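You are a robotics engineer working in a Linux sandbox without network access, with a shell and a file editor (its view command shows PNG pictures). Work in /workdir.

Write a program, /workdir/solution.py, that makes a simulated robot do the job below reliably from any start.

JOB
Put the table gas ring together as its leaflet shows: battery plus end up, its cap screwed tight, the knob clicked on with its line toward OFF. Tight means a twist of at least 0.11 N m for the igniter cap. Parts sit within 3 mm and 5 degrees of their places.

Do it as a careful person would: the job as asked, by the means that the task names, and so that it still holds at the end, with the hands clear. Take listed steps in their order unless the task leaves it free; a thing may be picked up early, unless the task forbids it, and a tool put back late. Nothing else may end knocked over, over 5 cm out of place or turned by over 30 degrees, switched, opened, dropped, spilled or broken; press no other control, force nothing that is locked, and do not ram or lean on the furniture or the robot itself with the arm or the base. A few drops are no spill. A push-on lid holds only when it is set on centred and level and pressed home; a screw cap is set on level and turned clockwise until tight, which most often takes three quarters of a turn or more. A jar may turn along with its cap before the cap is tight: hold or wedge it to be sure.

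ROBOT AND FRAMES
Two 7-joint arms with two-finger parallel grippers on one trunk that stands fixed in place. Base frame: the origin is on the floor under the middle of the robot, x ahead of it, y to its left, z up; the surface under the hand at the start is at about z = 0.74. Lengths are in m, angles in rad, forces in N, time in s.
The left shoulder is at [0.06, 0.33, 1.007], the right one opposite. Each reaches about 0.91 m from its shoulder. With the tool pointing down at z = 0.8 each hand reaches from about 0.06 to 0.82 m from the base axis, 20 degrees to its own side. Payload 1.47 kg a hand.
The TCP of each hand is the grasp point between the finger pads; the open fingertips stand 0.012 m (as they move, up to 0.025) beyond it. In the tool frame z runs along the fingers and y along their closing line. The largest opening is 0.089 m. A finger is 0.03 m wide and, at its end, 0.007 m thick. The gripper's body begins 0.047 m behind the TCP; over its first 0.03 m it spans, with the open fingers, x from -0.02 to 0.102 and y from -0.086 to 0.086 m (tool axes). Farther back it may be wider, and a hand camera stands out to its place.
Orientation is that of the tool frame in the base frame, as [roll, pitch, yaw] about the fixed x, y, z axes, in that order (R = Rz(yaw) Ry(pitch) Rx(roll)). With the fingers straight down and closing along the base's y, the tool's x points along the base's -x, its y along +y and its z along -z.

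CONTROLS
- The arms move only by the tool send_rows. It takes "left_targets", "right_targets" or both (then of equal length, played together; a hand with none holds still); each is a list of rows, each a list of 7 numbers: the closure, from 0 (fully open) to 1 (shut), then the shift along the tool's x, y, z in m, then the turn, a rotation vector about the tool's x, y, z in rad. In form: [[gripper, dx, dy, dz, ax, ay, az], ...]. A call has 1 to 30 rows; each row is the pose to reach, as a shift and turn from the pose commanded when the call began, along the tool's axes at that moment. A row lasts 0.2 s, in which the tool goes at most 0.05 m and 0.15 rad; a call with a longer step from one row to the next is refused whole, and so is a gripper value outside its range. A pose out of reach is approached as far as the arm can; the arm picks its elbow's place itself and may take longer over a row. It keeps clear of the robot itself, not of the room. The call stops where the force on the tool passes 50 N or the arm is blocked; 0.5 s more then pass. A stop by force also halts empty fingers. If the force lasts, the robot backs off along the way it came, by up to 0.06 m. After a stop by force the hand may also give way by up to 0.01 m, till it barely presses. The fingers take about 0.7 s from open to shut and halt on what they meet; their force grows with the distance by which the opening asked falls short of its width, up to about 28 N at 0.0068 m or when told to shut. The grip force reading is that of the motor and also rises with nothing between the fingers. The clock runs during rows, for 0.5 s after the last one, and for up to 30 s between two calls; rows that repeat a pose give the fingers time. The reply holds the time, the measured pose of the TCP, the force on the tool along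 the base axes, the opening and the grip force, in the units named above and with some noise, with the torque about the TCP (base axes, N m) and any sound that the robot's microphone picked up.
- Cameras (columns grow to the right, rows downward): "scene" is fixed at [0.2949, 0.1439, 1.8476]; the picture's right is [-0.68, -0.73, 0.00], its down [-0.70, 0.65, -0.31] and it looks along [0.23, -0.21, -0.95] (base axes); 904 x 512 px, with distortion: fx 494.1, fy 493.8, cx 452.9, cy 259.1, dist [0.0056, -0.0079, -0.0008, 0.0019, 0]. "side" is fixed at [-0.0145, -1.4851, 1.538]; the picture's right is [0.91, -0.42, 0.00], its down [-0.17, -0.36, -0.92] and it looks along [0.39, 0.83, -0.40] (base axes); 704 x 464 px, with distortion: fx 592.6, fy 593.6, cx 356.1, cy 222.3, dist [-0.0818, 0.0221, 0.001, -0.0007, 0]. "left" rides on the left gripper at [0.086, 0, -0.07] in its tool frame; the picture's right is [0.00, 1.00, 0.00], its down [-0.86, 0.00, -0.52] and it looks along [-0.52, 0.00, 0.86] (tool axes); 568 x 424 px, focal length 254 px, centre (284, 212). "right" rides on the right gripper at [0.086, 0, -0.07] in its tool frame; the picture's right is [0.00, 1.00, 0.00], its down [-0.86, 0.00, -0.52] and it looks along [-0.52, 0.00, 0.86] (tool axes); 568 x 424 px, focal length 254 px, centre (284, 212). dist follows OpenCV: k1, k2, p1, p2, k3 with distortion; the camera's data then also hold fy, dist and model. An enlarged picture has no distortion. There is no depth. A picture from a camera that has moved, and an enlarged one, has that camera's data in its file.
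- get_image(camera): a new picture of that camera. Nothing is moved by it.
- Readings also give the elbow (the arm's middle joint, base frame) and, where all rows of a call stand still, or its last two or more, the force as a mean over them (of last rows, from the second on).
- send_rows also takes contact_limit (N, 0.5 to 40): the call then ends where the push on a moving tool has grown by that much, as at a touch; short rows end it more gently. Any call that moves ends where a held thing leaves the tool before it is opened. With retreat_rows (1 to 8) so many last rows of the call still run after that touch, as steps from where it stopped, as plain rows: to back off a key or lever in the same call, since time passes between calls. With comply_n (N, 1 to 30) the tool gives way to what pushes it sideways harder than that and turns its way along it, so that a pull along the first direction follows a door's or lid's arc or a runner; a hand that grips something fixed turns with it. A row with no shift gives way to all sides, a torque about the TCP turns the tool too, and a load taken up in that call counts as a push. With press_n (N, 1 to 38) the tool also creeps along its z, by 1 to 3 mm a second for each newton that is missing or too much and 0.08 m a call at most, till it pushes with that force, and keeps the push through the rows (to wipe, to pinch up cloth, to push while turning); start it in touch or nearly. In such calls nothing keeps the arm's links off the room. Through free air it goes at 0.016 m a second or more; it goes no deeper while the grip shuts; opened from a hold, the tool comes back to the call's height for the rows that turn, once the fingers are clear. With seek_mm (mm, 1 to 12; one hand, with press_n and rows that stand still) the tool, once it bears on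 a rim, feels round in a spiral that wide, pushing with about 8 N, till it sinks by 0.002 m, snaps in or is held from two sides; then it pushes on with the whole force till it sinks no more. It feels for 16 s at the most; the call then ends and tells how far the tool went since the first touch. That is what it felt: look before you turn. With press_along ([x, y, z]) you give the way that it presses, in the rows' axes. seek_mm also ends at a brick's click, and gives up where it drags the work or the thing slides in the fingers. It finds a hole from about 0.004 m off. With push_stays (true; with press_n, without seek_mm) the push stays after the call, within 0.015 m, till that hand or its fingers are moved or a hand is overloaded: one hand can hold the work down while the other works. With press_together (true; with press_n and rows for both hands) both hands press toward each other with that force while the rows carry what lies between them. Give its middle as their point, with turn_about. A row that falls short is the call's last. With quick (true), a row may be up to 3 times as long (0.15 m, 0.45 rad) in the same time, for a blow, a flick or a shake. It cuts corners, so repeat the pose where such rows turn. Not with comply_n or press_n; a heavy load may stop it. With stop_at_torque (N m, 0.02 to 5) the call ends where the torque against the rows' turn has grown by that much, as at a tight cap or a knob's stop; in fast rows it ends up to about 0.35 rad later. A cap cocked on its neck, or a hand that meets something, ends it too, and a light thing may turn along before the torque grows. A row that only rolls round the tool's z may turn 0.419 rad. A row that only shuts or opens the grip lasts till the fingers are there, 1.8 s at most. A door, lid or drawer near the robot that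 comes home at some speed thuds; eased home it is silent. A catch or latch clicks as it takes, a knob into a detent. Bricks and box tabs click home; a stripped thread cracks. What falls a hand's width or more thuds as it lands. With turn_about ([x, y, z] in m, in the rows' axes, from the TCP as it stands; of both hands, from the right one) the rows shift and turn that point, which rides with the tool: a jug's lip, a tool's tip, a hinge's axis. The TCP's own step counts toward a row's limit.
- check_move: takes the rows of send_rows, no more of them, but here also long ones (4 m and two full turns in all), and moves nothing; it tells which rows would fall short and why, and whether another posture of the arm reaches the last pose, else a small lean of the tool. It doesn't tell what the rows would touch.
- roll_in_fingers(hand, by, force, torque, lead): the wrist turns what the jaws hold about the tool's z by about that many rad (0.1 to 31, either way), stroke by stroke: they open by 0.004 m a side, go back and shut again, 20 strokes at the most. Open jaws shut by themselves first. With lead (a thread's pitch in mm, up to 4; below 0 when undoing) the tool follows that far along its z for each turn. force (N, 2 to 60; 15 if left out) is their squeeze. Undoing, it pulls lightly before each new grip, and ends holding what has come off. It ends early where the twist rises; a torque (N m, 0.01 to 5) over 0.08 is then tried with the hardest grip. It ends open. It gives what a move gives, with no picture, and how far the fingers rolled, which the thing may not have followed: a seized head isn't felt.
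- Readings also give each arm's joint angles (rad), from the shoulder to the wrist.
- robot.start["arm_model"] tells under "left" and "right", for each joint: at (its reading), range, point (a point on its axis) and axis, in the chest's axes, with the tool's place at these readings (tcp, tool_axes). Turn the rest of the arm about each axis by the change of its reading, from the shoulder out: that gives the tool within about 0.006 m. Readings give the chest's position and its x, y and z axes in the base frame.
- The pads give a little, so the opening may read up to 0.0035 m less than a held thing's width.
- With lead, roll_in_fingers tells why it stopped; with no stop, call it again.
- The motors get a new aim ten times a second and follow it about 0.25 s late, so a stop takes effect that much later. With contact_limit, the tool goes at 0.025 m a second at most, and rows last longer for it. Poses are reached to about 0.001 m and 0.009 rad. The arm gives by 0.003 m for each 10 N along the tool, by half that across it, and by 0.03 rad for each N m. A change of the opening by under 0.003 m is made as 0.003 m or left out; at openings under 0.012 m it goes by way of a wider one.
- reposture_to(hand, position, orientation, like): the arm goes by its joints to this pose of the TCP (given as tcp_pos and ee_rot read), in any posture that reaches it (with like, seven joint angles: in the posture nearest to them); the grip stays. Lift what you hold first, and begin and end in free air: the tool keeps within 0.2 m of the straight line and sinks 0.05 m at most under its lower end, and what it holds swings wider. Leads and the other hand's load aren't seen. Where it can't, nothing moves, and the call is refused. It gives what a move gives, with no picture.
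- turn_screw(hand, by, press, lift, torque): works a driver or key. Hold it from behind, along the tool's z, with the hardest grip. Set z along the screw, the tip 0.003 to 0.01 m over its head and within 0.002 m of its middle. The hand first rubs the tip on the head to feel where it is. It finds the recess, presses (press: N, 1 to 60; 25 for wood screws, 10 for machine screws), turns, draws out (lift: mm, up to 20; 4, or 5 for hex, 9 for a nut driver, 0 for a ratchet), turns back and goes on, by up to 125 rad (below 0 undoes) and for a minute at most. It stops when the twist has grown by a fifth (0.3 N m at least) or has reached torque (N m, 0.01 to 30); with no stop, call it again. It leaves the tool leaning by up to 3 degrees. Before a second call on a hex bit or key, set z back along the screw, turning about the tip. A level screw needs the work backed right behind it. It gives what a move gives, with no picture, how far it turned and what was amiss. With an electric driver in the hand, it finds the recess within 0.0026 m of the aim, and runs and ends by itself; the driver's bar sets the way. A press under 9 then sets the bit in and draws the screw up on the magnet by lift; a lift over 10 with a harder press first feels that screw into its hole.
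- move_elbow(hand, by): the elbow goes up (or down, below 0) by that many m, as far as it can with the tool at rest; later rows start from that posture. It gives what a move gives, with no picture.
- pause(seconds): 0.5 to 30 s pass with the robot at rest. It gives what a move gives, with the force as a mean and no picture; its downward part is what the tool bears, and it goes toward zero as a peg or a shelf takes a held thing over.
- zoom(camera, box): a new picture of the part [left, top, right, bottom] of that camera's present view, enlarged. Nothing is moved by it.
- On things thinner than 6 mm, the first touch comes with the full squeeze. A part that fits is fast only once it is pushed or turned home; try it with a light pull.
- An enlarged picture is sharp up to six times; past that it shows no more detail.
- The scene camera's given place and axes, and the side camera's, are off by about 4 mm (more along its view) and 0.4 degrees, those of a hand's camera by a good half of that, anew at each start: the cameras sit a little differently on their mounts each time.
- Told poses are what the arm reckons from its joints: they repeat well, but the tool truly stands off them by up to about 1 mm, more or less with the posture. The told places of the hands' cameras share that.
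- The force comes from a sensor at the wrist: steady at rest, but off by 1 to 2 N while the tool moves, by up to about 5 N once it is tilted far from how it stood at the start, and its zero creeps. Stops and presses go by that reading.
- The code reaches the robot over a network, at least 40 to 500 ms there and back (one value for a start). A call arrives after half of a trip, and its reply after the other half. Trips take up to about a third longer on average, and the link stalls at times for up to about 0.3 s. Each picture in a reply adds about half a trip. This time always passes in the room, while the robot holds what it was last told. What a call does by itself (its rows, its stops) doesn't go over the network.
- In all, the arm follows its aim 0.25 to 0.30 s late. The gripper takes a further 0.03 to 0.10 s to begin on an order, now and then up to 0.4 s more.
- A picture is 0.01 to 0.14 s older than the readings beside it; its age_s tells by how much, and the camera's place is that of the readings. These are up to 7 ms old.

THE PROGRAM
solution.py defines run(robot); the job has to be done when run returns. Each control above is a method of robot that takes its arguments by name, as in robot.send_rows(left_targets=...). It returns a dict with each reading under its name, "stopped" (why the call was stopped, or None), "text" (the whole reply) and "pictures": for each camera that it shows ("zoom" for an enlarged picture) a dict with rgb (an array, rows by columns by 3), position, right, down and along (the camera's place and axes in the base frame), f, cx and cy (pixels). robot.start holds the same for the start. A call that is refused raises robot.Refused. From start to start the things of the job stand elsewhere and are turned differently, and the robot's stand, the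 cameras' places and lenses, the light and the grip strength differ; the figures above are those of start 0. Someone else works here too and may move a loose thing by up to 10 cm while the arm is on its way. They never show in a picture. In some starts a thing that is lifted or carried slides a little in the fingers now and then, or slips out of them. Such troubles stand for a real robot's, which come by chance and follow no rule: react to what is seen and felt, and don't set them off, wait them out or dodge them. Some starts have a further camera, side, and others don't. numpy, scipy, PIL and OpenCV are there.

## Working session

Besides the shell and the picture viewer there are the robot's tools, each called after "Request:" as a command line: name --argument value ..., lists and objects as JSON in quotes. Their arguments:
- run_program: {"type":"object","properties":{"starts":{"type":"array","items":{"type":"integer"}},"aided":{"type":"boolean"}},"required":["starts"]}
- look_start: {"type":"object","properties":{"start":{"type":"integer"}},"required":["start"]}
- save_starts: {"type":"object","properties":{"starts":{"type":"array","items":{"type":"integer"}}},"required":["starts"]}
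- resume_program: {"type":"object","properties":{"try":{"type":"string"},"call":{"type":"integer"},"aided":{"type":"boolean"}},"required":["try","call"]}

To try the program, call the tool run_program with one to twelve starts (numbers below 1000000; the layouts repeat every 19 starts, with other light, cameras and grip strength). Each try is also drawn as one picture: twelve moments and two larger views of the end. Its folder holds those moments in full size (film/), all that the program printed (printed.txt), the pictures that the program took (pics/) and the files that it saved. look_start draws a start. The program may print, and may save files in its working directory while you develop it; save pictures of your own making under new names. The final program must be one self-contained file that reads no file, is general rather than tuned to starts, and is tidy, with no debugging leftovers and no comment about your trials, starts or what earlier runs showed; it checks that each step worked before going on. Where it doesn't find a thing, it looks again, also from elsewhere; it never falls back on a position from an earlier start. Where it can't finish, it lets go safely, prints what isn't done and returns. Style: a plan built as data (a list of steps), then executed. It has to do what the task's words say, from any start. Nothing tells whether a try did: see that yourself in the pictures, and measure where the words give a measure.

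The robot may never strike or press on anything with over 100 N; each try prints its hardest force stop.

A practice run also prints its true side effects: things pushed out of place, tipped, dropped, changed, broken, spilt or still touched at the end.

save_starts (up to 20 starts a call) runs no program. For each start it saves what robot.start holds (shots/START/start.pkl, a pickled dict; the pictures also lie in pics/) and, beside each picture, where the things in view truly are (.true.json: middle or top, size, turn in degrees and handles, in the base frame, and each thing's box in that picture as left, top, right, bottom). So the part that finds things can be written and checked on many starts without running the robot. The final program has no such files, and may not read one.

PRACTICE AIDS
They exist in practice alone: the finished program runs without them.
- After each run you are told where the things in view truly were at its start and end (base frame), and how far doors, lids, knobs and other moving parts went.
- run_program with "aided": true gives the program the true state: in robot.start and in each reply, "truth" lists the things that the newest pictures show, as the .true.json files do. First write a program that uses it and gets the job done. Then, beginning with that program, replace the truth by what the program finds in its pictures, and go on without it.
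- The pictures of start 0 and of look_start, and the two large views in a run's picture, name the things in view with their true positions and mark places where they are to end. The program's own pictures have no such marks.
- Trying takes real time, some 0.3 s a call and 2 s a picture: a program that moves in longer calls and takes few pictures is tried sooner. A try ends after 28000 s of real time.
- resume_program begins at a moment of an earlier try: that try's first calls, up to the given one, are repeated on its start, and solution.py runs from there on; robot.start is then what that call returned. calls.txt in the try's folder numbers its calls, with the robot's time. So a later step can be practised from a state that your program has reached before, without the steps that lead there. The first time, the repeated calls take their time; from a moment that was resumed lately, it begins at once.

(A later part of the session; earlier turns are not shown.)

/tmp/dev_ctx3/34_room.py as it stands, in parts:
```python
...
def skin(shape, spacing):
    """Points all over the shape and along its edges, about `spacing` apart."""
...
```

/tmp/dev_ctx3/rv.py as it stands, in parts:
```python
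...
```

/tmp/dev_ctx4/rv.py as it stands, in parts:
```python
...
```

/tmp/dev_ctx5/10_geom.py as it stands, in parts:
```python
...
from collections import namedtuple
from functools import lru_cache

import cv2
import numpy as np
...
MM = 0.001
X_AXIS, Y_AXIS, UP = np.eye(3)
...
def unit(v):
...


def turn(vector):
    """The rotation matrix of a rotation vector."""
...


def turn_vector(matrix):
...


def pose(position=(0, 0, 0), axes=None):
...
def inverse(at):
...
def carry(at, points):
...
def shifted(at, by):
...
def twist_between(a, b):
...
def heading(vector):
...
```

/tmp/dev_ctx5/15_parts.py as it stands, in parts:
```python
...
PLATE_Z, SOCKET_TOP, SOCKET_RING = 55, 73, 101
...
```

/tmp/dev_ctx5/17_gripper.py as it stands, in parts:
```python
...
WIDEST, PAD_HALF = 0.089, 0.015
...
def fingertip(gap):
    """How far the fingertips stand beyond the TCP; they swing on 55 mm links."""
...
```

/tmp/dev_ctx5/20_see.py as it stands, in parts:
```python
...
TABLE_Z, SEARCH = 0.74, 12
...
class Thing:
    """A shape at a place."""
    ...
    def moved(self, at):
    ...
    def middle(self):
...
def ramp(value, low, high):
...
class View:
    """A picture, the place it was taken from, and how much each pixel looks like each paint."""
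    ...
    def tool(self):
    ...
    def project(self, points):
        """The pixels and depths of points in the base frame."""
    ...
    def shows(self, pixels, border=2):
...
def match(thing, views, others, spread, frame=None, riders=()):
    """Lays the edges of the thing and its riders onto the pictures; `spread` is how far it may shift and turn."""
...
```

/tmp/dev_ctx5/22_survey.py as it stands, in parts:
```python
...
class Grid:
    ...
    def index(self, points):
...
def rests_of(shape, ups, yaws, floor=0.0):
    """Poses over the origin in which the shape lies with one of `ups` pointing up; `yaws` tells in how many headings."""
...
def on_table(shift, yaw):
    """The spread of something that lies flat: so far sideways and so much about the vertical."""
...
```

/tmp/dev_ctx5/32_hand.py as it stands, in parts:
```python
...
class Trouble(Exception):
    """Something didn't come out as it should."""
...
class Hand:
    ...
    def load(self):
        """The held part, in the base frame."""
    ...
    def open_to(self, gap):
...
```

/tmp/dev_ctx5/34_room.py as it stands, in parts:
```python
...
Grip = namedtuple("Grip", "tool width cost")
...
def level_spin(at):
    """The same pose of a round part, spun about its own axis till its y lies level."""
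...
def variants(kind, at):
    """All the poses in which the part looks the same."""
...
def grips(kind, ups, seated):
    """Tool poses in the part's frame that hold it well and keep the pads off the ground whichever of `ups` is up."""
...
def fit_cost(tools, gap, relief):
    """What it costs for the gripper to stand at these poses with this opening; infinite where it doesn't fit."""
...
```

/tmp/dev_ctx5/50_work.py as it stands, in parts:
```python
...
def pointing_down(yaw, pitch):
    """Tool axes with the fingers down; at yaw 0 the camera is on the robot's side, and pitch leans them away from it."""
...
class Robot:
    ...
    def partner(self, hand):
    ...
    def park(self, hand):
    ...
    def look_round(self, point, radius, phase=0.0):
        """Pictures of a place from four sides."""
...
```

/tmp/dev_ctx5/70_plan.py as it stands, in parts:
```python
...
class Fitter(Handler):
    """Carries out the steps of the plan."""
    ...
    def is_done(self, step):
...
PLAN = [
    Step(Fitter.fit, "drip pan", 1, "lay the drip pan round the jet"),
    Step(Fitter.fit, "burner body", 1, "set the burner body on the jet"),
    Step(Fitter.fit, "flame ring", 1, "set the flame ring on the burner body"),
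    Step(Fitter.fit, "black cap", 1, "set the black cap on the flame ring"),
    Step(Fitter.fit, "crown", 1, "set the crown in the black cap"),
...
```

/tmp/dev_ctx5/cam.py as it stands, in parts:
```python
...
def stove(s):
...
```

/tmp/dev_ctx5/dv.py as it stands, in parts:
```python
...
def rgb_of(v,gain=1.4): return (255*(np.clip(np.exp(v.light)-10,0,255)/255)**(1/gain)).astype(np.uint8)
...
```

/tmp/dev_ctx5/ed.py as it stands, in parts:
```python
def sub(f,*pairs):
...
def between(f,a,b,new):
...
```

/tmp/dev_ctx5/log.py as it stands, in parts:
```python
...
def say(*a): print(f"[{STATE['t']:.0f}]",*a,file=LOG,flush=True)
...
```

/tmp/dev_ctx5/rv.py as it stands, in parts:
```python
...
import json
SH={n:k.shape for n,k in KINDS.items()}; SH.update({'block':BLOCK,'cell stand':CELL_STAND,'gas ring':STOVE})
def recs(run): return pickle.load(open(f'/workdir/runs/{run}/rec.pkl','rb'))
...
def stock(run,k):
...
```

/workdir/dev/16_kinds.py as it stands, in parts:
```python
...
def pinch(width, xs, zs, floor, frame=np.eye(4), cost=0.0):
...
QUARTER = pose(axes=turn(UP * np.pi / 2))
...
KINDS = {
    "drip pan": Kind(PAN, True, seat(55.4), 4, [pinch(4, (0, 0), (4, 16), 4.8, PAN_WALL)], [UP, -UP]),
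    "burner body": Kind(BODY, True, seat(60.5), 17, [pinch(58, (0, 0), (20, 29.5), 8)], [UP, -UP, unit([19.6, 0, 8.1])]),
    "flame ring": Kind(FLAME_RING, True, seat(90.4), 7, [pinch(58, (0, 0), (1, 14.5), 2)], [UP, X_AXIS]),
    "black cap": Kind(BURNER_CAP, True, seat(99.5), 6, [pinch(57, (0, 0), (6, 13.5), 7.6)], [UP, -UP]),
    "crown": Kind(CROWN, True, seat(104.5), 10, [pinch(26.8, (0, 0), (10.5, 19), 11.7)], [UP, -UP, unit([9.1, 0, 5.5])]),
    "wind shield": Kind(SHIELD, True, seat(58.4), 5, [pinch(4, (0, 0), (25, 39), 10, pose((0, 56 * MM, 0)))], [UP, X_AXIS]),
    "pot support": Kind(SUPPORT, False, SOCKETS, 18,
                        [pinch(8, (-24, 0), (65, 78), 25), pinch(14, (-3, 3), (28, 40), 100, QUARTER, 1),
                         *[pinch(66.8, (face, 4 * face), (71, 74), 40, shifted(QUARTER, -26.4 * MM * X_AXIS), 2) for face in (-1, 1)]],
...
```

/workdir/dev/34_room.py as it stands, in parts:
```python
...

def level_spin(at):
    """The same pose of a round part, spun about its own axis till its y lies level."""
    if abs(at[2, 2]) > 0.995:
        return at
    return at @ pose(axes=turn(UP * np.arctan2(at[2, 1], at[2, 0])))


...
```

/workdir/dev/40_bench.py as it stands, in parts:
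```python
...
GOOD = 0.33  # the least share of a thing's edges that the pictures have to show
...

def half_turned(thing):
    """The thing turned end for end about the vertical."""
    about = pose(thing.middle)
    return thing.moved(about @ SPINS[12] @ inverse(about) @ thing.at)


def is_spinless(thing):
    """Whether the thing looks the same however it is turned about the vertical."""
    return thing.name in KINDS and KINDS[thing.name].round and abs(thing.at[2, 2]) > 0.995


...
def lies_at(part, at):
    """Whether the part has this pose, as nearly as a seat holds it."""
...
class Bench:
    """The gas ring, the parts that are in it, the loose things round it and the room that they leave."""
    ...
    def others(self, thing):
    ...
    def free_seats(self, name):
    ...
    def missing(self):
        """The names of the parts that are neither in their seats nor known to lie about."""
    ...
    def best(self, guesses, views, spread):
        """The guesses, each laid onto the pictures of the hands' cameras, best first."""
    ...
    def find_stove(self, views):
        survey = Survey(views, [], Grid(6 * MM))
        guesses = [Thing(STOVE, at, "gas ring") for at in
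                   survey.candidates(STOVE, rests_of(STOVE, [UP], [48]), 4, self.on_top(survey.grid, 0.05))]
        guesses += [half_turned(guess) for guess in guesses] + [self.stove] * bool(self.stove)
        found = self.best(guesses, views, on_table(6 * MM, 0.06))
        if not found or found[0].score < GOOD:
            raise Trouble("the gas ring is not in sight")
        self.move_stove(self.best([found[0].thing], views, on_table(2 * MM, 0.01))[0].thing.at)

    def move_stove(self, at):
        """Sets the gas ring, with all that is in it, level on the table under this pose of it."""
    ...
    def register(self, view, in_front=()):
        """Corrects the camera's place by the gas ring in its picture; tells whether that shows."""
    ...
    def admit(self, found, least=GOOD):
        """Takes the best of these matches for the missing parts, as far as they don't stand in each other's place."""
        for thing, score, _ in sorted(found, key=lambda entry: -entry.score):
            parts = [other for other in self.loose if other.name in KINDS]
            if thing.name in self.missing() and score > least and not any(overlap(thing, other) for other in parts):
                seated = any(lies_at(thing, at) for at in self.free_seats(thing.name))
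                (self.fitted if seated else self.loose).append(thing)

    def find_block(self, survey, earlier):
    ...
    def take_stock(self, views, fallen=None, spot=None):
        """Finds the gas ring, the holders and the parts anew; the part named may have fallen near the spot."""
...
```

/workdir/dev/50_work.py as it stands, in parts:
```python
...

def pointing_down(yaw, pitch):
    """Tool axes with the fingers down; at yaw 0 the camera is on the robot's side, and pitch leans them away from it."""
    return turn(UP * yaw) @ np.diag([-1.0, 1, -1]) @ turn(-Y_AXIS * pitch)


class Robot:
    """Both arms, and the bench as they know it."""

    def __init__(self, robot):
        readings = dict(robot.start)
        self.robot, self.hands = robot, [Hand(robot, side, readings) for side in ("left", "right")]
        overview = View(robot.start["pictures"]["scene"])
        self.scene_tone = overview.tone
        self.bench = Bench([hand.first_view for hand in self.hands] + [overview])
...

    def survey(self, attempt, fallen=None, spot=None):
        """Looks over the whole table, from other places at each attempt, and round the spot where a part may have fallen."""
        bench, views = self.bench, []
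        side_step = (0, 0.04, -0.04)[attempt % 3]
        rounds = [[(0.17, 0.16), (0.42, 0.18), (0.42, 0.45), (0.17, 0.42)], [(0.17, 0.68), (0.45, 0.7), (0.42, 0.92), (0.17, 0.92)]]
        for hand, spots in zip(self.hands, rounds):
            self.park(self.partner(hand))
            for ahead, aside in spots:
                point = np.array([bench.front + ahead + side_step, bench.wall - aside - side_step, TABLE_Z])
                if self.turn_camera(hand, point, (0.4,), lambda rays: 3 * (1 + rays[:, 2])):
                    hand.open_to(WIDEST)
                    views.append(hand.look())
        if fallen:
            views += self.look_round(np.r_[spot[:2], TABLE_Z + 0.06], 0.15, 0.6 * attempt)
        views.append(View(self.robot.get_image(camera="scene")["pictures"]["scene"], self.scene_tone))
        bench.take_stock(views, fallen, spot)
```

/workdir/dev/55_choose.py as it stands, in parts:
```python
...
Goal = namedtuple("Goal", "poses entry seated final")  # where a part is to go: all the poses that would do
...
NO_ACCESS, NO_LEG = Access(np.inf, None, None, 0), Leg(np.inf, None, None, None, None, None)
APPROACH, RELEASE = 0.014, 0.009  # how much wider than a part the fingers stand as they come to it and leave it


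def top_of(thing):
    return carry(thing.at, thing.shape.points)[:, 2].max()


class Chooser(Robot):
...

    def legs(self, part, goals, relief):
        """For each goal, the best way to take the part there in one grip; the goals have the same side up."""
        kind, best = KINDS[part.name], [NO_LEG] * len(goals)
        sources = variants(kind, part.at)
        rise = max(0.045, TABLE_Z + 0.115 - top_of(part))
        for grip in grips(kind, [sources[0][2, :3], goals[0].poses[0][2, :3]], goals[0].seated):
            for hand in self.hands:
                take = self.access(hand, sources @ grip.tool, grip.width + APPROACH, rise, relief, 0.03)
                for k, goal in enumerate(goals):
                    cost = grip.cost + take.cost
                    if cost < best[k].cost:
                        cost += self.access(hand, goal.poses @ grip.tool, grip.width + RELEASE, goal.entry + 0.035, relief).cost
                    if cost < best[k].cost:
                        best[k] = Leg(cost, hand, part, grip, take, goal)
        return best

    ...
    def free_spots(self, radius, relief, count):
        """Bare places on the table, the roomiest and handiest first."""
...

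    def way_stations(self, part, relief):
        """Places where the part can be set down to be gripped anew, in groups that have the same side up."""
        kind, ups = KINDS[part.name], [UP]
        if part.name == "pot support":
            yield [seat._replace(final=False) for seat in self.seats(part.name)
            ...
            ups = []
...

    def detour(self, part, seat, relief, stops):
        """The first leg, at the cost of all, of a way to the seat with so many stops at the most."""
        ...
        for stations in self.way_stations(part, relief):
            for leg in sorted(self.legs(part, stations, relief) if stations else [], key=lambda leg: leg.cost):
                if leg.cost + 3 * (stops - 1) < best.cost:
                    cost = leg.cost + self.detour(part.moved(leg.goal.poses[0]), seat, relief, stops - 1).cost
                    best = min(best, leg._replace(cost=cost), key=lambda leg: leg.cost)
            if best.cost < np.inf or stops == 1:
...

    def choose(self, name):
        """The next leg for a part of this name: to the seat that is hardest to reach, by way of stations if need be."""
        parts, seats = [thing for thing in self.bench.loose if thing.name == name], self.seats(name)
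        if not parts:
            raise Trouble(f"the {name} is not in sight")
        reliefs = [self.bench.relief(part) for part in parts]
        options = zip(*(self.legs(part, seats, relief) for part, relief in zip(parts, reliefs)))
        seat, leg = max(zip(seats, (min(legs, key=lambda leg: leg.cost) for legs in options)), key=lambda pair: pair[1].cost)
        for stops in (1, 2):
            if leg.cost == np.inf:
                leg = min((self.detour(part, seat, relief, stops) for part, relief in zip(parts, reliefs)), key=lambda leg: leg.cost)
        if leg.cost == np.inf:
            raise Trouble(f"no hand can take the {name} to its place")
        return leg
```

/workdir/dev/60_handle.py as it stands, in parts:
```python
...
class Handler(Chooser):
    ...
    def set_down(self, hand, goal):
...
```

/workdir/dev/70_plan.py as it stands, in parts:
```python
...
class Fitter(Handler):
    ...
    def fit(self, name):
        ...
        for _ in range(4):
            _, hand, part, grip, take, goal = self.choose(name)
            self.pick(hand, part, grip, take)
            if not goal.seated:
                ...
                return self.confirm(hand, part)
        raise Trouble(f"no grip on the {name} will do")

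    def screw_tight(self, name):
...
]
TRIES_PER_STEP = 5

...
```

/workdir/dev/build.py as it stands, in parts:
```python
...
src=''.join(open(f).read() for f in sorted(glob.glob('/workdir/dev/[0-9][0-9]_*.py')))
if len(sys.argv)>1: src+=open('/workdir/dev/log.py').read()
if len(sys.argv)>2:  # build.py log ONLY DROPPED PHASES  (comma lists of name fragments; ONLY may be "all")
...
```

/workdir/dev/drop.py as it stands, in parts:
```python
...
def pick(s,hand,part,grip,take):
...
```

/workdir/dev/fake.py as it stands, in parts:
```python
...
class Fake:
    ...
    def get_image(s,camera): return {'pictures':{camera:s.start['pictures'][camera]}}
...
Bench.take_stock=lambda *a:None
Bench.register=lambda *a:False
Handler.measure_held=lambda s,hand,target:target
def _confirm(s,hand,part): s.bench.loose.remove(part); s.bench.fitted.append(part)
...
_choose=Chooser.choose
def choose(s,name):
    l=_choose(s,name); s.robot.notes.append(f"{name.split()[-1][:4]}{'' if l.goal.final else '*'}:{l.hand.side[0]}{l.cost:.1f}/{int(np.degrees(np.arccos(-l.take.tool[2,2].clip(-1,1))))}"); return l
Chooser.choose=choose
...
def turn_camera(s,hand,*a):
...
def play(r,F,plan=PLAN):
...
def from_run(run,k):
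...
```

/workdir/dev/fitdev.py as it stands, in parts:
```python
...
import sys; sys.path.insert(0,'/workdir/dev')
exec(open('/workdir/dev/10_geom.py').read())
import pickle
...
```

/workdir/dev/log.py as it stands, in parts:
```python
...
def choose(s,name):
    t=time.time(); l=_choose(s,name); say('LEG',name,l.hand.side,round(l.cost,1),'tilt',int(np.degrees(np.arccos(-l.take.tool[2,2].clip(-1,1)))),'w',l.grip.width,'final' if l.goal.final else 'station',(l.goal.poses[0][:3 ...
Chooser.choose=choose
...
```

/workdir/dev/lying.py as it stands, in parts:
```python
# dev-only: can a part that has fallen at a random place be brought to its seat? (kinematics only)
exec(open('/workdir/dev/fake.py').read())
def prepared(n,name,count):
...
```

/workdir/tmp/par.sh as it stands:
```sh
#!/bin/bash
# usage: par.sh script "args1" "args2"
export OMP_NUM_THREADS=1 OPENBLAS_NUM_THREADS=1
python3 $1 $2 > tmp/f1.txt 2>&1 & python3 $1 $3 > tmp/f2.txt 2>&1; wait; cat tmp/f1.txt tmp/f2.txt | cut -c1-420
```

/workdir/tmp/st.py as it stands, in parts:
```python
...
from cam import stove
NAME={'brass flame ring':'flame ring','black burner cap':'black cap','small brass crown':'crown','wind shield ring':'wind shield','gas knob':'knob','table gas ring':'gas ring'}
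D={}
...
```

View /workdir/tmp/m.png

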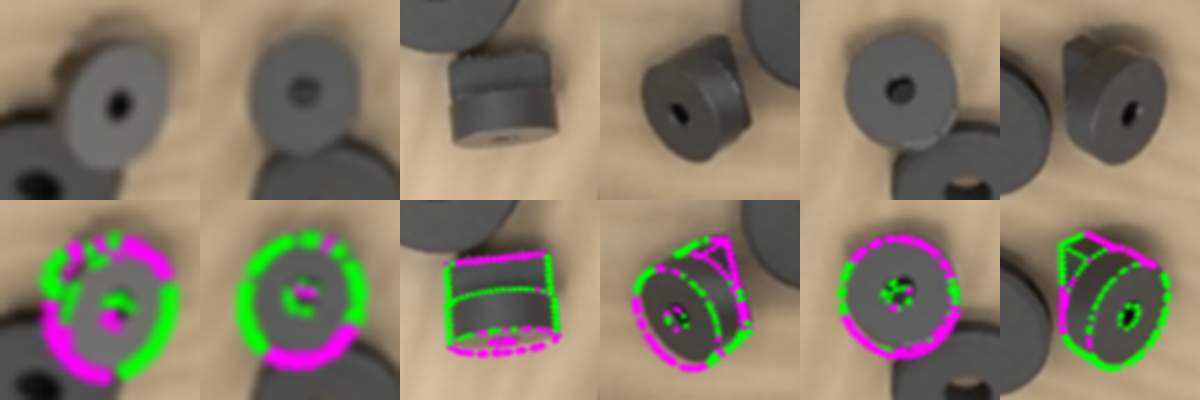

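```bash
cd /workdir && cat > tmp/k2.py <<'EOF'
exec(open('dev/rv.py').read())
run,k=sys.argv[1].split(':'); B,views,d=stock(run,k); name=next(n for n in KINDS if sys.argv[2] in n); P=np.array(eval(sys.argv[3]))
_admit=Bench.admit
def admit(s,found,least=GOOD):
    f=sorted([e for e in found if e.thing.name==name],key=lambda e:-e.score)
    if f: print([f"{e.score:.2f}/{e.seen:.0f} {(e.thing.middle*1000).round().astype(int).tolist()} t{np.degrees(np.arccos(e.thing.at[2,2])):.0f}" for e in f[:5]])
    _admit(s,found,least)
Bench.admit=admit
B.take_stock(views,d['fallen'],d['spot']); print(B.missing(),B.front)
ims=[]
for v in views:
    p,z=v.project(P)
    if v.mount is not None and v.shows(p,0):
        h=int(v.f/z*(KINDS[name].shape.radius+.025)); x,y=p
        ims.append(cv2.resize(cv2.getRectSubPix(np.ascontiguousarray(rgb_of(v)),(2*h,2*h),(float(x),float(y))),(200,200),interpolation=cv2.INTER_CUBIC))
ims=ims[-6:]; cv2.imwrite(f'tmp/k{sys.argv[4]}.png',np.hstack(ims+[ims[0]*0]*(6-len(ims)))[...,::-1])
EOF
tmp/par.sh tmp/k2.py "020_start51:1 batt (.264,.045,.765) 1" "020_start51:2 supp (.556,-.059,.788) 2"; python3 -c "
import cv2,numpy as np; cv2.imwrite('tmp/m.png',np.vstack([cv2.imread(f'tmp/k{i}.png') for i in (1,2)]))"
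```

```text
['0.11/140 [804, 273, 765] t0', '0.09/131 [809, 172, 765] t0', '0.08/89 [694, -558, 765] t0', '0.07/156 [831, 223, 765] t0']
['0.17/102 [490, -739, 747] t90', '0.17/102 [490, -739, 747] t90', '0.14/168 [591, 11, 788] t156', '0.13/156 [631, 247, 763] t160', '0.13/158 [631, 247, 762] t160']
['battery'] 0.23800000000000002
['0.30/844 [557, -245, 789] t3']
['0.37/989 [557, -246, 789] t3', '0.30/844 [557, -245, 789] t3', '0.29/935 [553, -91, 790] t10', '0.28/933 [552, -89, 790] t3', '0.28/709 [598, 59, 778] t161']
['0.37/989 [557, -246, 789] t3', '0.30/844 [557, -245, 789] t3', '0.28/933 [552, -89, 790] t3', '0.25/412 [342, -470, 744] t90', '0.24/137 [514, -735, 744] t90']
['0.37/989 [557, -246, 789] t3', '0.30/844 [557, -245, 789] t3', '0.28/933 [552, -89, 790] t3', '0.28/633 [598, 83, 779] t161', '0.25/412 [342, -470, 744] t90']
['pot support'] 0.23800000000000002
```

View /workdir/tmp/m.png

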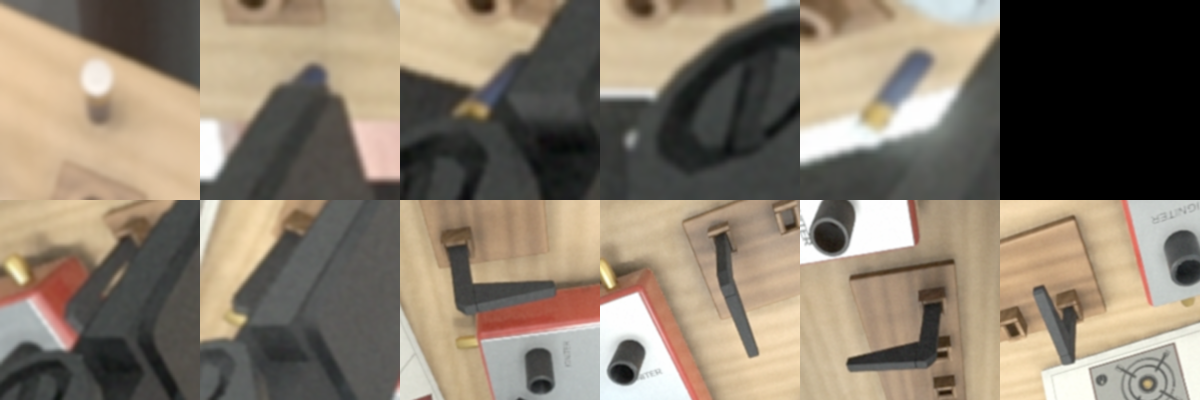

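```bash
cd /workdir && python3 - <<'EOF'
import pickle,numpy as np
for k in (1,2,3):
    d=pickle.load(open(f'runs/020_start51/stock{k}.pkl','rb'))
    print(k,[(t['name'][:8],np.round(t['centre'],3).tolist(),t.get('tilt'),t.get('yaw',t.get('turn'))) for t in d['truth'] if 'supp' in t['name'] or 'block' in t['name']])
    b=pickle.load(open(f'runs/020_start51/bench{k}.pkl','rb')); print([(n,a[:3,3].round(3).tolist(),round(np.degrees(np.arctan2(a[1,0],a[0,0])))) for n,a in b[1] if n in('block','pot support')])
EOF
awk '/^\[154\] LEG/,/^\[388\] LEG/' runs/020_start51/log.txt | grep -E "see.*supp|LEG|lack|DROP" | cut -c1-170
```

```text
1 [('pot supp', [0.555, -0.09, 0.789], 3, 0.0), ('pot supp', [0.555, -0.142, 0.789], 3, 0.0), ('pot supp', [0.555, -0.194, 0.789], 3, 0.0), ('pot supp', [0.555, -0.246, 0.789], 3, 0.0)]
[('block', [0.564, -0.167, 0.741], 0), ('pot support', [0.587, -0.245, 0.751], -1), ('pot support', [0.587, -0.088, 0.751], 1), ('pot support', [0.587, -0.193, 0.751], -1), ('pot support', [0.587, -0.141, 0.751], -1)]
2 [('pot supp', [0.551, -0.089, 0.794], 7, 0.0), ('pot supp', [0.531, 0.192, 0.835], 3, 45.0), ('pot supp', [0.532, 0.089, 0.835], 3, -45.0), ('pot supp', [0.553, -0.245, 0.789], 3, 0.0), ('wooden d', [0.558, -0.167, 0.754], 0, -90.0)]
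[('block', [0.562, -0.167, 0.741], 0), ('pot support', [0.585, -0.244, 0.75], 0)]
3 [('pot supp', [0.555, -0.057, 0.789], 3, -4.0), ('pot supp', [0.531, 0.192, 0.835], 3, 45.0), ('pot supp', [0.532, 0.089, 0.835], 3, -45.0), ('pot supp', [0.428, 0.191, 0.835], 4, 135.0)]
[('block', [0.556, -0.139, 0.74], -4), ('pot support', [0.584, -0.061, 0.749], -4)]
[154] LEG pot support left 0.3 tilt 2 w 0.008 final [409. 210. 795.] 1 s
[163]      see57x1 pot support 0.33 114 moved [-7.2 -1.  -0.1  0.   0.  -1.1] ERR [-1.2  0.3  1. ] tilt 3/2.6
[163]      see59x1 pot support 0.71 129 moved [-6.7  1.5 -0.2 -0.  -0.   1.1] ERR [-2.   1.4  0.2] tilt 3/2.6
[172] DROP pot support [551. -87. 866.]
[216] STOCK missing ['pot support'] 77 s fitted 2 black c [505, -339, 748] 1.00; drip pa [588, 393, 747] 1.00; igniter [274, 311, 754] 0.01; flame r [405, -321, 749] 1.00
[216] LEG pot support right 2.4 tilt 17 w 0.008 final [409. 211. 795.] 1 s
[252]      see60x1 pot support 0.59 102 moved [-1.6  2.3  0.  -0.   0.  -0.4] ERR [ 2.4  3.  -0. ] tilt 3/2.6
[252]      see61x1 black cap 0.7 150 moved [-1.9  1.9  0.   0.  -0.  -0.3] ERR [1.5 1.6 0.7] tilt 0/0.0
[268]      see67x2 pot support 0.57 307 moved [-1.5  1.5  2.9  0.1  0.1 -0. ] ERR [ 2.   0.8 -1.1] tilt 0/0.0
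[268]      see68x2 pot support 0.58 307 moved [-1.5  1.6  3.   0.2  0.2 -0. ] ERR [ 2.   0.8 -1. ] tilt 0/0.0
[270]      see71x2 pot support 0.49 263 moved [ 0.2 -0.2 -0.5 -0.1 -0.1 -0. ] ERR [ 2.5  0.9 -1.3] tilt 0/0.0
[270]      see72x2 pot support 0.51 264 moved [ 0.2 -0.2 -0.5 -0.1 -0.1 -0. ] ERR [ 2.5  0.9 -1.3] tilt 0/0.0
[273]      lacking -1.5
[273]      see75x2 pot support 0.45 205 moved [ 0.3 -0.3  0.   0.   0.   0. ] ERR [ 2.7  0.2 -1.4] tilt 1/0.0
[273]      see76x2 pot support 0.39 200 moved [ 1.4 -1.4 -2.4 -1.8 -1.8 -0. ] ERR [ 2.5  0.4 -2.7] tilt 1/0.0
[277]      see79x2 pot support 0.63 460 moved [-0.7  0.4 -0.4  3.3  0.9  0. ] ERR [-0.2 -0.9 -1.9] tilt 4/3.5
[277]      see80x2 pot support 0.63 459 moved [-0.7  0.5 -0.4  3.4  0.9  0. ] ERR [-0.2 -0.9 -1.9] tilt 4/3.5
[326] STOCK missing [] 59 s fitted 3 black c [502, -343, 746] 1.00; knob [391, -135, 754] 1.00; igniter [274, 313, 752] 0.02; flame r [401, -325, 747] 1.00; drip pa [588,
[326] LEG pot support left 0.3 tilt 2 w 0.008 final [409.  68. 795.] 1 s
[362]      see81x1 pot support 0.47 104 moved [-1.2  2.6 -0.2 -0.   0.   0.4] ERR [-0.2  0.3 -1.2] tilt 3/2.6
[378]      see85x2 pot support 0.72 253 moved [-0.6 -0.6 -0.5 -0.3  0.3 -0. ] ERR [-0.3 -0.8 -1.4] tilt 1/0.0
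[378]      see86x2 pot support 0.72 254 moved [-0.6 -0.7 -0.4 -0.4  0.3 -0. ] ERR [-0.3 -0.8 -1.4] tilt 1/0.0
[381]      see89x2 pot support 0.72 220 moved [ 0.7  0.7 -0.6  0.3 -0.3  0. ] ERR [ 0.  -1.4 -2. ] tilt 0/0.0
[381]      see90x2 pot support 0.72 218 moved [ 0.7  0.7 -0.6  0.4 -0.4 -0. ] ERR [ 0.1 -1.4 -2. ] tilt 0/0.0
[384]      lacking -1.0
[384]      see93x2 pot support 0.72 179 moved [ 0.2  0.1 -1.3  0.5 -0.5 -0. ] ERR [ 0.7 -1.  -2.3] tilt 1/0.0
[384]      see94x2 pot support 0.72 178 moved [ 0.6  0.5 -1.8  0.9 -0.9 -0. ] ERR [ 0.7 -0.9 -2.6] tilt 1/0.0
[388]      see97x2 pot support 0.76 333 moved [-0.2 -0.4  0.1 -2.4  1.7  0.1] ERR [ 0.5 -1.6 -1.3] tilt 3/2.9
[388]      see98x2 pot support 0.78 397 moved [-0.4 -0.4  0.1 -2.4  1.8 -0. ] ERR [ 0.3 -1.6 -1.3] tilt 3/3.0
[388] LEG battery right 0.5 tilt 1 w 0.014199999999999999 final [532.   5. 796.] 3 s
```

```bash
cd /workdir && awk '/^\[216\] LEG/,/^\[268\]/' runs/020_start51/log.txt | grep -E "send|repo r" | cut -c1-150 | head -14; cat > tmp/reg.py <<'EOF'
exec(open('dev/rv.py').read())
for a in sys.argv[1:]:
    run,k=a.split(':'); B,views,d=stock(run,k); at,loose,_,fitted=pickle.load(open(f'runs/{run}/bench{k}.pkl','rb'))
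    close=[v for v in views if v.mount is not None]; B.loose=[]; B.find_stove(views); B.loose=[Thing(SH[n],a,n) for n,a in loose]
    def scores(): return np.array([match(t,close,B.others(t),on_table(2*MM,.03)).score for t in B.loose if t.name in KINDS])
    s0=scores(); ch=[]
    for v in close:
        e=v.eye.copy(); ok=B.register(v); t=twist_between(pose(),inverse(e)@v.eye); ch.append(np.r_[t[:3]*1000,np.degrees(t[3:])].round(1).tolist() if ok else None)
    s1=scores(); print(a,s0.round(2),'\n   ->',s1.round(2),s0.mean().round(3),s1.mean().round(3)); 
    if a==sys.argv[1]: print(*ch,sep='\n')
EOF
tmp/par.sh tmp/reg.py "020_start51:1 020_start48:1 019_start41:1" "020_start53:1 019_start44:1 018_start35:1"
```

```text
[250]   #137 repo r [ 566.8 -244.9  877. ] F [-0.1  0.  -0.1] g 88.3  
[252]   #138 send r [ 566.7 -244.8  876.6] F [ 0.   0.1 -0.1] g 22.4  
[253]   #140 send r [ 565.3 -241.5  876.6] F [ 0.   0.3 -0.4] g 22.4  
[255]   #141 send r [ 565.2 -242.   831.7] F [ 0.2 -0.2 -0.3] g 22.4 {'contact_limit': 5.0} 
[256]   #142 send r [ 565.1 -242.4  831.5] F [ 0.5 -1.2  0. ] g 8.0  
[258]   #143 send r [ 564.4 -241.7  856.7] F [ 0.   0.  -1.3] g 8.0  
[259]   #144 send r [ 564.3 -241.9  876.7] F [ 0.2  0.  -1.1] g 8.0  
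[261]   #145 repo r [491.8 -20.3 903.4] F [ 0.1 -0.4 -1.1] g 8.0  
[263]   #146 repo r [420.3 199.9 929.9] F [ 1.   0.4 -1. ] g 8.0  
020_start51:1 [0.72 0.59 0.58 0.56 0.54 0.52 0.52 0.48 0.36 0.34 0.29 0.29] 
   -> [0.65 0.56 0.69 0.55 0.47 0.47 0.7  0.59 0.4  0.42 0.4  0.39] 0.482 0.525
[-1.0, 0.9, -0.4, 0.0, 0.5, -0.5]
[0.3, 1.5, 0.1, -0.1, 0.1, -0.0]
[0.5, 2.4, -0.0, -0.2, 0.4, -0.5]
[-0.1, 2.7, -0.5, 0.0, 0.2, -0.6]
[0.7, -0.2, 1.1, 0.1, 0.4, -0.4]
[0.5, -0.4, 1.2, 0.1, 0.3, -0.4]
[0.7, -0.0, 1.4, 0.0, 0.2, 0.1]
[3.0, -0.9, -1.4, -0.0, 0.3, 0.0]
020_start48:1 [0.79 0.75 0.69 0.69 0.69 0.65 0.56 0.57 0.51 0.58 0.58 0.53 0.52] 
   -> [0.83 0.76 0.69 0.72 0.76 0.71 0.7  0.64 0.55 0.55 0.54 0.51 0.46] 0.626 0.649
019_start41:1 [0.72 0.69 0.6  0.55 0.53 0.52 0.53 0.5  0.47 0.5  0.47 0.45 0.42] 
   -> [0.72 0.73 0.62 0.64 0.6  0.55 0.61 0.64 0.53 0.58 0.53 0.45 0.49] 0.534 0.591
020_start53:1 [0.73 0.7  0.66 0.65 0.65 0.61 0.61 0.6  0.55 0.57 0.54 0.5  0.44] 
   -> [0.7  0.65 0.63 0.62 0.56 0.62 0.59 0.56 0.55 0.56 0.49 0.47 0.43] 0.602 0.571
[-0.4, 0.5, -0.6, -0.0, -0.0, -0.1]
[0.9, 0.6, 0.6, -0.1, -0.0, -0.1]
[0.2, 0.5, 0.3, 0.0, -0.0, 0.0]
[0.0, -0.3, -0.2, -0.0, -0.0, -0.0]
[-0.3, 0.7, -1.1, 0.1, -0.0, -0.1]
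[0.0, 2.0, -0.1, 0.1, -0.1, -0.1]
[-0.3, -1.3, -1.9, 0.0, 0.0, 0.0]
[-0.7, -0.4, -0.7, -0.1, -0.1, -0.3]
019_start44:1 [0.83 0.78 0.73 0.72 0.7  0.67 0.66 0.65 0.44 0.62 0.5  0.48 0.45] 
   -> [0.82 0.8  0.72 0.73 0.72 0.67 0.64 0.63 0.44 0.62 0.48 0.48 0.44] 0.632 0.629
018_start35:1 [0.71 0.68 0.64 0.64 0.55 0.53 0.46 0.43 0.44 0.54 0.51 0.5  0.45] 
   -> [0.72 0.68 0.67 0.69 0.64 0.6  0.55 0.61 0.51 0.52 0.53 0.5  0.45] 0.544 0.589
```

```bash
cd /workdir && cat > tmp/reg.py <<'EOF'
exec(open('dev/rv.py').read())
NAME={'brass flame ring':'flame ring','black burner cap':'black cap','small brass crown':'crown','wind shield ring':'wind shield','gas knob':'knob','table gas ring':'gas ring'}
for a in sys.argv[1:]:
    run,k=a.split(':'); B,views,d=stock(run,k); at,loose,_,fitted=pickle.load(open(f'runs/{run}/bench{k}.pkl','rb'))
    close=[v for v in views if v.mount is not None]; B.loose=[]; B.find_stove(views); B.loose=[Thing(SH[n],a,n) for n,a in loose]
    def rep():
        sc=[];er=[];e1=[]
        for t in B.loose:
            if t.name in('flame ring','black cap','burner body','crown','drip pan','wind shield','battery','knob'):
                T_=[x for x in d['truth'] if NAME.get(x['name'],x['name'])==t.name]; m=match(t,close,B.others(t),on_table(2*MM,.03)); sc.append(m.score)
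                if T_:
                    er.append(np.linalg.norm((m.thing.middle-T_[0]['centre'])[:2]))
                    for v in close:
                        m1=match(t,[v],B.others(t),on_table(3*MM,.03))
                        if m1.score>.45 and m1.seen>25: e1.append(np.linalg.norm((m1.thing.middle-T_[0]['centre'])[:2]))
        return f'score {np.mean(sc):.3f} err {np.mean(er)*1000:.1f} single {np.median(e1)*1000:.1f}'
    out=[rep()]; groups=[[v for v in close if np.allclose(v.mount,m)] for m in (close[0].mount,close[-1].mount)]; tot=np.zeros((2,3))
    for it in range(3):
        for g,vs in enumerate(groups):
            tw_=[];w=[]
            for v in vs:
                f=match(B.stove,[v],B.loose,[.3*MM]*3+[.006]*3,v.tool)
                if f.score>.3: tw_.append(turn_vector((inverse(v.tool)@B.stove.at@inverse(f.thing.at)@v.tool)[:3,:3])); w.append(f.seen)
            c=np.average(tw_,0,w); tot[g]+=c
            for v in vs: tool=v.tool; v.mount=pose(axes=turn(c))@v.mount; v.eye=tool@v.mount
        B.move_stove(B.best([B.stove],views,on_table(2*MM,.01))[0].thing.at)
        if it in(0,2): out.append(rep())
    print(a,*out,np.degrees(tot).round(2).tolist(),sep=' | ',flush=True)
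EOF
tmp/par.sh tmp/reg.py "020_start51:1 020_start48:1 019_start41:1 019_start39:1 019_start46:1" "020_start53:1 019_start44:1 018_start35:1 018_start27:1 019_start47:1"
```

```text
020_start51:1 | score 0.560 err 3.3 single 3.5 | score 0.587 err 3.0 single 3.7 | score 0.590 err 2.4 single 2.9 | [[-0.29, -0.52, -0.51], [-0.62, -0.07, -0.45]]
020_start48:1 | score 0.670 err 1.1 single 1.9 | score 0.712 err 0.7 single 1.0 | score 0.708 err 1.0 single 1.3 | [[0.02, -0.13, 0.06], [0.01, -0.24, -0.2]]
019_start41:1 | score 0.569 err 0.8 single 2.0 | score 0.618 err 0.7 single 1.2 | score 0.617 err 0.8 single 1.2 | [[-0.03, -0.34, -0.19], [-0.05, 0.12, -0.47]]
019_start39:1 | score 0.551 err 1.4 single 2.4 | score 0.629 err 0.8 single 1.4 | score 0.625 err 0.8 single 1.4 | [[-0.07, -0.3, -0.09], [-0.08, 0.04, -0.35]]
019_start46:1 | score 0.697 err 1.6 single 1.9 | score 0.706 err 1.4 single 1.6 | score 0.704 err 1.7 single 2.0 | [[0.25, -0.14, -0.02], [-0.06, 0.06, -0.22]]
020_start53:1 | score 0.639 err 0.8 single 1.2 | score 0.634 err 1.3 single 1.5 | score 0.618 err 1.9 single 2.0 | [[0.1, 0.03, -0.05], [0.38, -0.13, -0.11]]
019_start44:1 | score 0.675 err 1.1 single 1.5 | score 0.692 err 0.9 single 1.1 | score 0.678 err 0.8 single 1.2 | [[0.02, 0.17, -0.06], [0.26, 0.03, -0.21]]
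018_start35:1 | score 0.580 err 1.6 single 2.5 | score 0.603 err 1.1 single 1.6 | score 0.610 err 1.0 single 1.3 | [[-0.0, -0.36, 0.03], [0.13, 0.01, -0.09]]
018_start27:1 | score 0.622 err 1.6 single 2.1 | score 0.649 err 1.3 single 1.5 | score 0.640 err 1.2 single 1.5 | [[-0.15, -0.16, -0.16], [-0.21, -0.08, 0.05]]
019_start47:1 | score 0.673 err 0.9 single 1.1 | score 0.675 err 0.6 single 1.1 | score 0.671 err 0.9 single 1.1 | [[0.06, 0.2, 0.07], [-0.21, -0.01, -0.19]]
```

```bash
cd /workdir && cat > tmp/e.py <<'EOF'
exec(open('dev/ed.py').read())
PD='''def pointing_down(yaw, pitch):
    """Tool axes with the fingers down; at yaw 0 the camera is on the robot's side, and pitch leans them away from it."""
    return turn(UP * yaw) @ np.diag([-1.0, 1, -1]) @ turn(-Y_AXIS * pitch)


'''
sub('dev/50_work.py',PD,'')
sub('dev/34_room.py','def level_spin(at):',PD+'def level_spin(at):')
open('dev/34_room.py','a').write('''

def rough_grips(part, relief):
    """The best grips between any two opposite sides of the part, as it lies among its neighbours."""
    step = max(2 * MM, part.shape.radius / 15)
    points, found = carry(part.at, skin(part.shape, step)) - part.middle, []
    facing = heading(part.at[:3, np.argmin(abs(part.at[2, :3]))])
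    for yaw, pitch in product(facing + np.radians(np.arange(0, 360, 15)), (-0.45, 0, 0.45)):
        axes = pointing_down(yaw, pitch)
        x, y, z = (points @ axes).T
        deepest = min(z.max() - 2 * MM - PAD_HALF * abs(np.tan(pitch)) / 2, z.min() + 0.045)
        for side, tip in product(np.arange(x.min() - 0.008, x.max() + 0.008, step), deepest - step * np.arange(0, 6, 1.5)):
            inside = np.minimum(PAD_HALF - abs(x - side), tip - z)
            sure, perhaps = inside > 2.5 * MM, inside > -1.5 * MM
            if not sure.any() or np.ptp(y[perhaps]) > min(np.ptp(y[sure]) + 1.2 * MM, 0.072):
                continue
            low, high = y[sure].min(), y[sure].max()
            touches = np.array([points[sure & (abs(y - end) < 0.5 * MM)].mean(axis=0) for end in (low, high)])
            if np.linalg.norm((touches[1] - touches[0]) @ axes[:, ::2]) < 0.15 * (high - low) + MM:
                tool = pose(part.middle + axes @ (side, (low + high) / 2, tip - fingertip(high - low)), axes)
                cost = 40 * np.linalg.norm(touches.mean(axis=0)[:2]) + ramp(inside[sure].max(), 7 * MM, 3 * MM)
                found.append((cost + abs(pitch) + fit_cost(tool[None], high - low + APPROACH, relief)[0],
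                              Grip(inverse(part.at) @ tool, high - low, cost)))
    return [grip for cost, grip in sorted(found, key=lambda entry: entry[0])[:40] if cost < np.inf]
''')
AP='APPROACH, RELEASE = 0.014, 0.009  # how much wider than a part the fingers stand as they come to it and leave it\n'
sub('dev/34_room.py','SPINS = ',AP+'SPINS = ')
sub('dev/55_choose.py',AP,'TIPPING = unit([1, 0, 0.6])  # a flat part that is let go with this side up falls upright\n',
'''    def legs(self, part, goals, relief):''','''    def legs(self, part, goals, relief, holds=None):''',
'''        for grip in grips(kind, [sources[0][2, :3], goals[0].poses[0][2, :3]], goals[0].seated):
''','''        for grip in grips(kind, [sources[0][2, :3], goals[0].poses[0][2, :3]], goals[0].seated) if holds is None else holds:
''')
between('dev/55_choose.py','    def way_stations','    def detour','''    def on_bare_table(self, kind, up, relief):
        """Goals at which such a part lies in the open with this side up."""
        upright = kind.round and abs(up[2]) == 1
        rests, spots = rests_of(kind.shape, [up], [1 if upright else 8]), self.free_spots(kind.shape.radius, relief, 4 if upright else 2)
        return [Goal(variants(kind, shifted(rest, spot))[:None if upright else 1], 0.0, False, False) for spot in spots for rest in rests]

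    def way_stations(self, part, relief):
        """Places where the part can be set down to be gripped anew, in groups that have the same side up."""
        kind = KINDS[part.name]
        if part.name == "pot support":
            yield [seat._replace(final=False) for seat in self.seats(part.name)
                   if np.linalg.norm(seat.poses[0][:3, 3] - part.at[:3, 3]) > 0.02]
        else:
            yield self.on_bare_table(kind, UP, relief)
        yield from (self.on_bare_table(kind, up, relief) for up in kind.ups if abs(up[2]) < 0.9)

''')
s=open('dev/55_choose.py').read()
s=s[:s.index('    def choose(self')]+'''    def choose(self, name):
        """The next leg for a part of this name: to the seat that is hardest to reach, by way of stations if need be."""
        parts, seats = [thing for thing in self.bench.loose if thing.name == name], self.seats(name)
        if not parts:
            raise Trouble(f"the {name} is not in sight")
        reliefs = [self.bench.relief(part) for part in parts]
        options = zip(*(self.legs(part, seats, relief) for part, relief in zip(parts, reliefs)))
        seat, leg = max(zip(seats, map(cheapest, options)), key=lambda pair: pair[1].cost)
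        for stops in (1, 2):
            if leg.cost == np.inf:
                leg = cheapest(self.detour(part, seat, relief, stops) for part, relief in zip(parts, reliefs))
        return leg

    def makeshift(self, part):
        """A leg that only gets the part out of a fix: turned so far that it falls upright, or else into the open as it lies."""
        kind, relief, leg = KINDS[part.name], self.bench.relief(part), NO_LEG
        if kind.round and part.at[2, 2] < -0.9:
            leg = cheapest(self.legs(part, self.on_bare_table(kind, TIPPING, relief), relief))
        if leg.cost == np.inf:
            places = [shifted(part.at, np.r_[(spot - part.middle)[:2], TABLE_Z - heights_of(part).min()])
                      for spot in self.free_spots(kind.shape.radius + 0.015, self.bench.relief(), 3)]
            goals = [Goal(np.array([spun(part.moved(at), yaw).at for yaw in np.arange(0, 6.2, 0.8)]), 0.0, False, False) for at in places]
            leg = cheapest(self.legs(part, goals, relief, rough_grips(part, relief)))
        return leg
'''
open('dev/55_choose.py','w').write(s)
sub('dev/55_choose.py','''def top_of(thing):
    return carry(thing.at, thing.shape.points)[:, 2].max()
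''','''def cheapest(legs):
    return min(legs, key=lambda leg: leg.cost, default=NO_LEG)
''','top_of(part)','heights_of(part).max()',
'''        sources = variants(kind, part.at)
''','''        if not goals:
            return best
        sources = variants(kind, part.at) if holds is None else part.at[None]
''',
'self.legs(part, stations, relief) if stations else []','self.legs(part, stations, relief)',
'best = min(best, leg._replace(cost=cost), key=lambda leg: leg.cost)','best = cheapest([best, leg._replace(cost=cost)])')
between('dev/40_bench.py','def half_turned','def is_spinless','''def spun(thing, angle):
    """The thing turned about the vertical through its middle."""
    return thing.moved(pose(thing.middle, turn(UP * angle)) @ shifted(thing.at, -thing.middle))


def heights_of(thing):
    return carry(thing.at, thing.shape.points)[:, 2]


def settled(part):
    """The part laid flat on the table or the gas ring's top where it nearly lies so, and at any rate not in the table."""
    kind, lowest = KINDS[part.name], heights_of(part).min()
    at = level_spin(part.at) if kind.round else part.at
    up = max(kind.ups, key=lambda up: up @ at[2, :3])
    level = min((TABLE_Z, TABLE_Z + PLATE_Z * MM), key=lambda level: abs(level - lowest))
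    if up @ at[2, :3] > 0.993 and abs(level - lowest) < 6 * MM:
        part = part.moved(pose(part.middle, turn(np.cross(at[:3, :3] @ up, UP))) @ shifted(at, -part.middle))
        return part.moved(shifted(part.at, UP * (level - heights_of(part).min())))
    return part.moved(shifted(part.at, UP * max(TABLE_Z - lowest, 0)))


''')
s=open('dev/40_bench.py').read().replace('half_turned(guess)','spun(guess, np.pi)'); open('dev/40_bench.py','w').write(s)
sub('dev/40_bench.py','''                seated = any(lies_at(thing, at) for at in self.free_seats(thing.name))
                (self.fitted if seated else self.loose).append(thing)
''','''                if any(lies_at(thing, at) for at in self.free_seats(thing.name)):
                    self.fitted.append(thing)
                else:
                    self.loose.append(settled(thing))
''')
s=open('dev/50_work.py').read()
s=s[:s.index('    def survey(self')]+'''    def look_over(self, hand, side_step):
        """Pictures from above of the hand's half of the table."""
        bench, views = self.bench, []
        self.park(self.partner(hand))
        for ahead, aside in OUTLOOKS[hand.side]:
            point = np.array([bench.front + ahead + side_step, bench.wall - aside - side_step, TABLE_Z])
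            if self.turn_camera(hand, point, (0.4,), lambda rays: 3 * (1 + rays[:, 2])):
                hand.open_to(WIDEST)
                views.append(hand.look())
        return views

    def true_up(self, hand, views):
        """Corrects how the hand's camera is turned on its mount, by the gas ring in its pictures."""
        stove, turns, weights = self.bench.stove, [np.zeros(3)], [50]
        for view in views:
            found = match(stove, [view], [], [0.3 * MM] * 3 + [0.006] * 3, view.tool)
            turns.append(turn_vector((inverse(view.tool) @ stove.at @ inverse(found.thing.at) @ view.tool)[:3, :3]))
            weights.append(found.seen * (found.score > GOOD))
        hand.mount = pose(axes=turn(np.average(turns, axis=0, weights=weights))) @ hand.mount
        for view in views:
            view.eye, view.mount = view.tool @ hand.mount, hand.mount

    def survey(self, attempt, fallen=None, spot=None):
        """Looks over the whole table, and round the spot where a part may have fallen; from elsewhere too if one is missing."""
        views = []
        for look in (2 * attempt, 2 * attempt + 1):
            halves = [self.look_over(hand, (0, -0.06, 0.04, -0.03, 0.07)[look % 5]) for hand in self.hands]
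            views += halves[0] + halves[1]
            if look == 0:
                self.bench.find_stove(views)
                for hand, half in zip(self.hands, halves):
                    self.true_up(hand, half)
            if fallen:
                views += self.look_round(np.r_[spot[:2], TABLE_Z + 0.06], 0.15, 0.6 * look)
            overview = View(self.robot.get_image(camera="scene")["pictures"]["scene"], self.scene_tone)
            self.bench.take_stock(views + [overview], fallen, spot)
            if not self.bench.missing():
                return
'''
s=s.replace('''class Robot:''','''# Where each hand's camera is aimed to look the table over: so far from its front edge and from its left end.
OUTLOOKS = {"left": [(0.15, 0.16), (0.42, 0.18), (0.42, 0.45), (0.15, 0.42)],
            "right": [(0.15, 0.68), (0.45, 0.7), (0.42, 0.92), (0.15, 0.92)]}


class Robot:''')
open('dev/50_work.py','w').write(s)
sub('dev/70_plan.py','''            _, hand, part, grip, take, goal = self.choose(name)
            self.pick''','''            cost, hand, part, grip, take, goal = self.choose(name)
            if cost == np.inf:
                break
            self.pick''','''        raise Trouble(f"no grip on the {name} will do")
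''','''        cost, hand, part, grip, take, goal = cheapest(self.makeshift(part) for part in self.bench.loose if part.name == name)
        if cost == np.inf:
            raise Trouble(f"no hand gets at the {name}")
        self.pick(hand, part, grip, take)
        self.set_down(hand, goal)
        raise Trouble(f"the {name} had to be shifted first")
''','TRIES_PER_STEP = 5','TRIES_PER_STEP = 6')
sub('dev/16_kinds.py','''[pinch(8, (-24, 0), (65, 78), 25), pinch(14, (-3, 3), (28, 40), 100, QUARTER, 1),''','''[pinch(8, (-24, 0), (65, 78), 25), pinch(14, (-3, 3), (28, 40), 100, QUARTER, 1),''')
sub('dev/10_geom.py','from functools import lru_cache\n','from functools import lru_cache\nfrom itertools import product\n')
sub('dev/log.py','''l=_choose(s,name); say('LEG',name,l.hand.side''','''l=_choose(s,name); say('LEG none') if l.hand is None else say('LEG',name,l.hand.side''')
sub('dev/fake.py','''l=_choose(s,name); s.robot.notes.append(f"''','''l=_choose(s,name); s.robot.notes.append('none' if l.hand is None else f"''',
'Bench.register=lambda *a:False','Bench.register=lambda *a:False\nRobot.survey=lambda s,*a:[s.look_over(h,0) for h in s.hands]')
EOF
python3 tmp/e.py; head -30 dev/10_geom.py; cat > tmp/f.py <<'EOF'
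exec(open('/workdir/dev/fake.py').read())
for a in sys.argv[1:]:
    run,k,name=a.split(':'); name=next(n for n in KINDS if name in n)
    r,F=from_run(run,k); B=F.bench; B.loose=[settled(t) if t.name in KINDS else t for t in B.loose]
    step=[s for s in PLAN if s.part==name and s.action is Fitter.fit][-1]; t0=time.time()
    for i in range(3):
        if not F.is_done(step): play(r,F,[step])
    print(a,F.is_done(step),f'{time.time()-t0:.0f}s',' '.join(r.notes))
EOF
tmp/par.sh tmp/f.py "020_start48:3:batt 020_start50:4:igni" "020_start53:3:batt"
```

```text
"""Puts a table gas ring together with two arms, guided by the hand cameras."""
from collections import namedtuple
from functools import lru_cache
from itertools import product

import cv2
import numpy as np
from scipy.spatial import cKDTree
from scipy.spatial.transform import Rotation

MM = 0.001
X_AXIS, Y_AXIS, UP = np.eye(3)


# ---------------------------------------------------------------- poses

def unit(v):
    return v / np.maximum(np.linalg.norm(v, axis=-1, keepdims=True), 1e-12)


def turn(vector):
    """The rotation matrix of a rotation vector."""
    return cv2.Rodrigues(np.asarray(vector, float))[0]


def turn_vector(matrix):
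    return Rotation.from_matrix(matrix).as_rotvec()


def pose(position=(0, 0, 0), axes=None):
020_start48:3:batt True 57s batt*:r5.7/0 batt*:r4.6/44 batt:l0.3/0
020_start50:4:igni True 4s none !!igniter cap: the igniter cap had to be shifted first cap:l4.8/29
020_start53:3:batt True 7s none !!battery: the battery had to be shifted first batt*:r4.8/30 batt:l0.3/0
```

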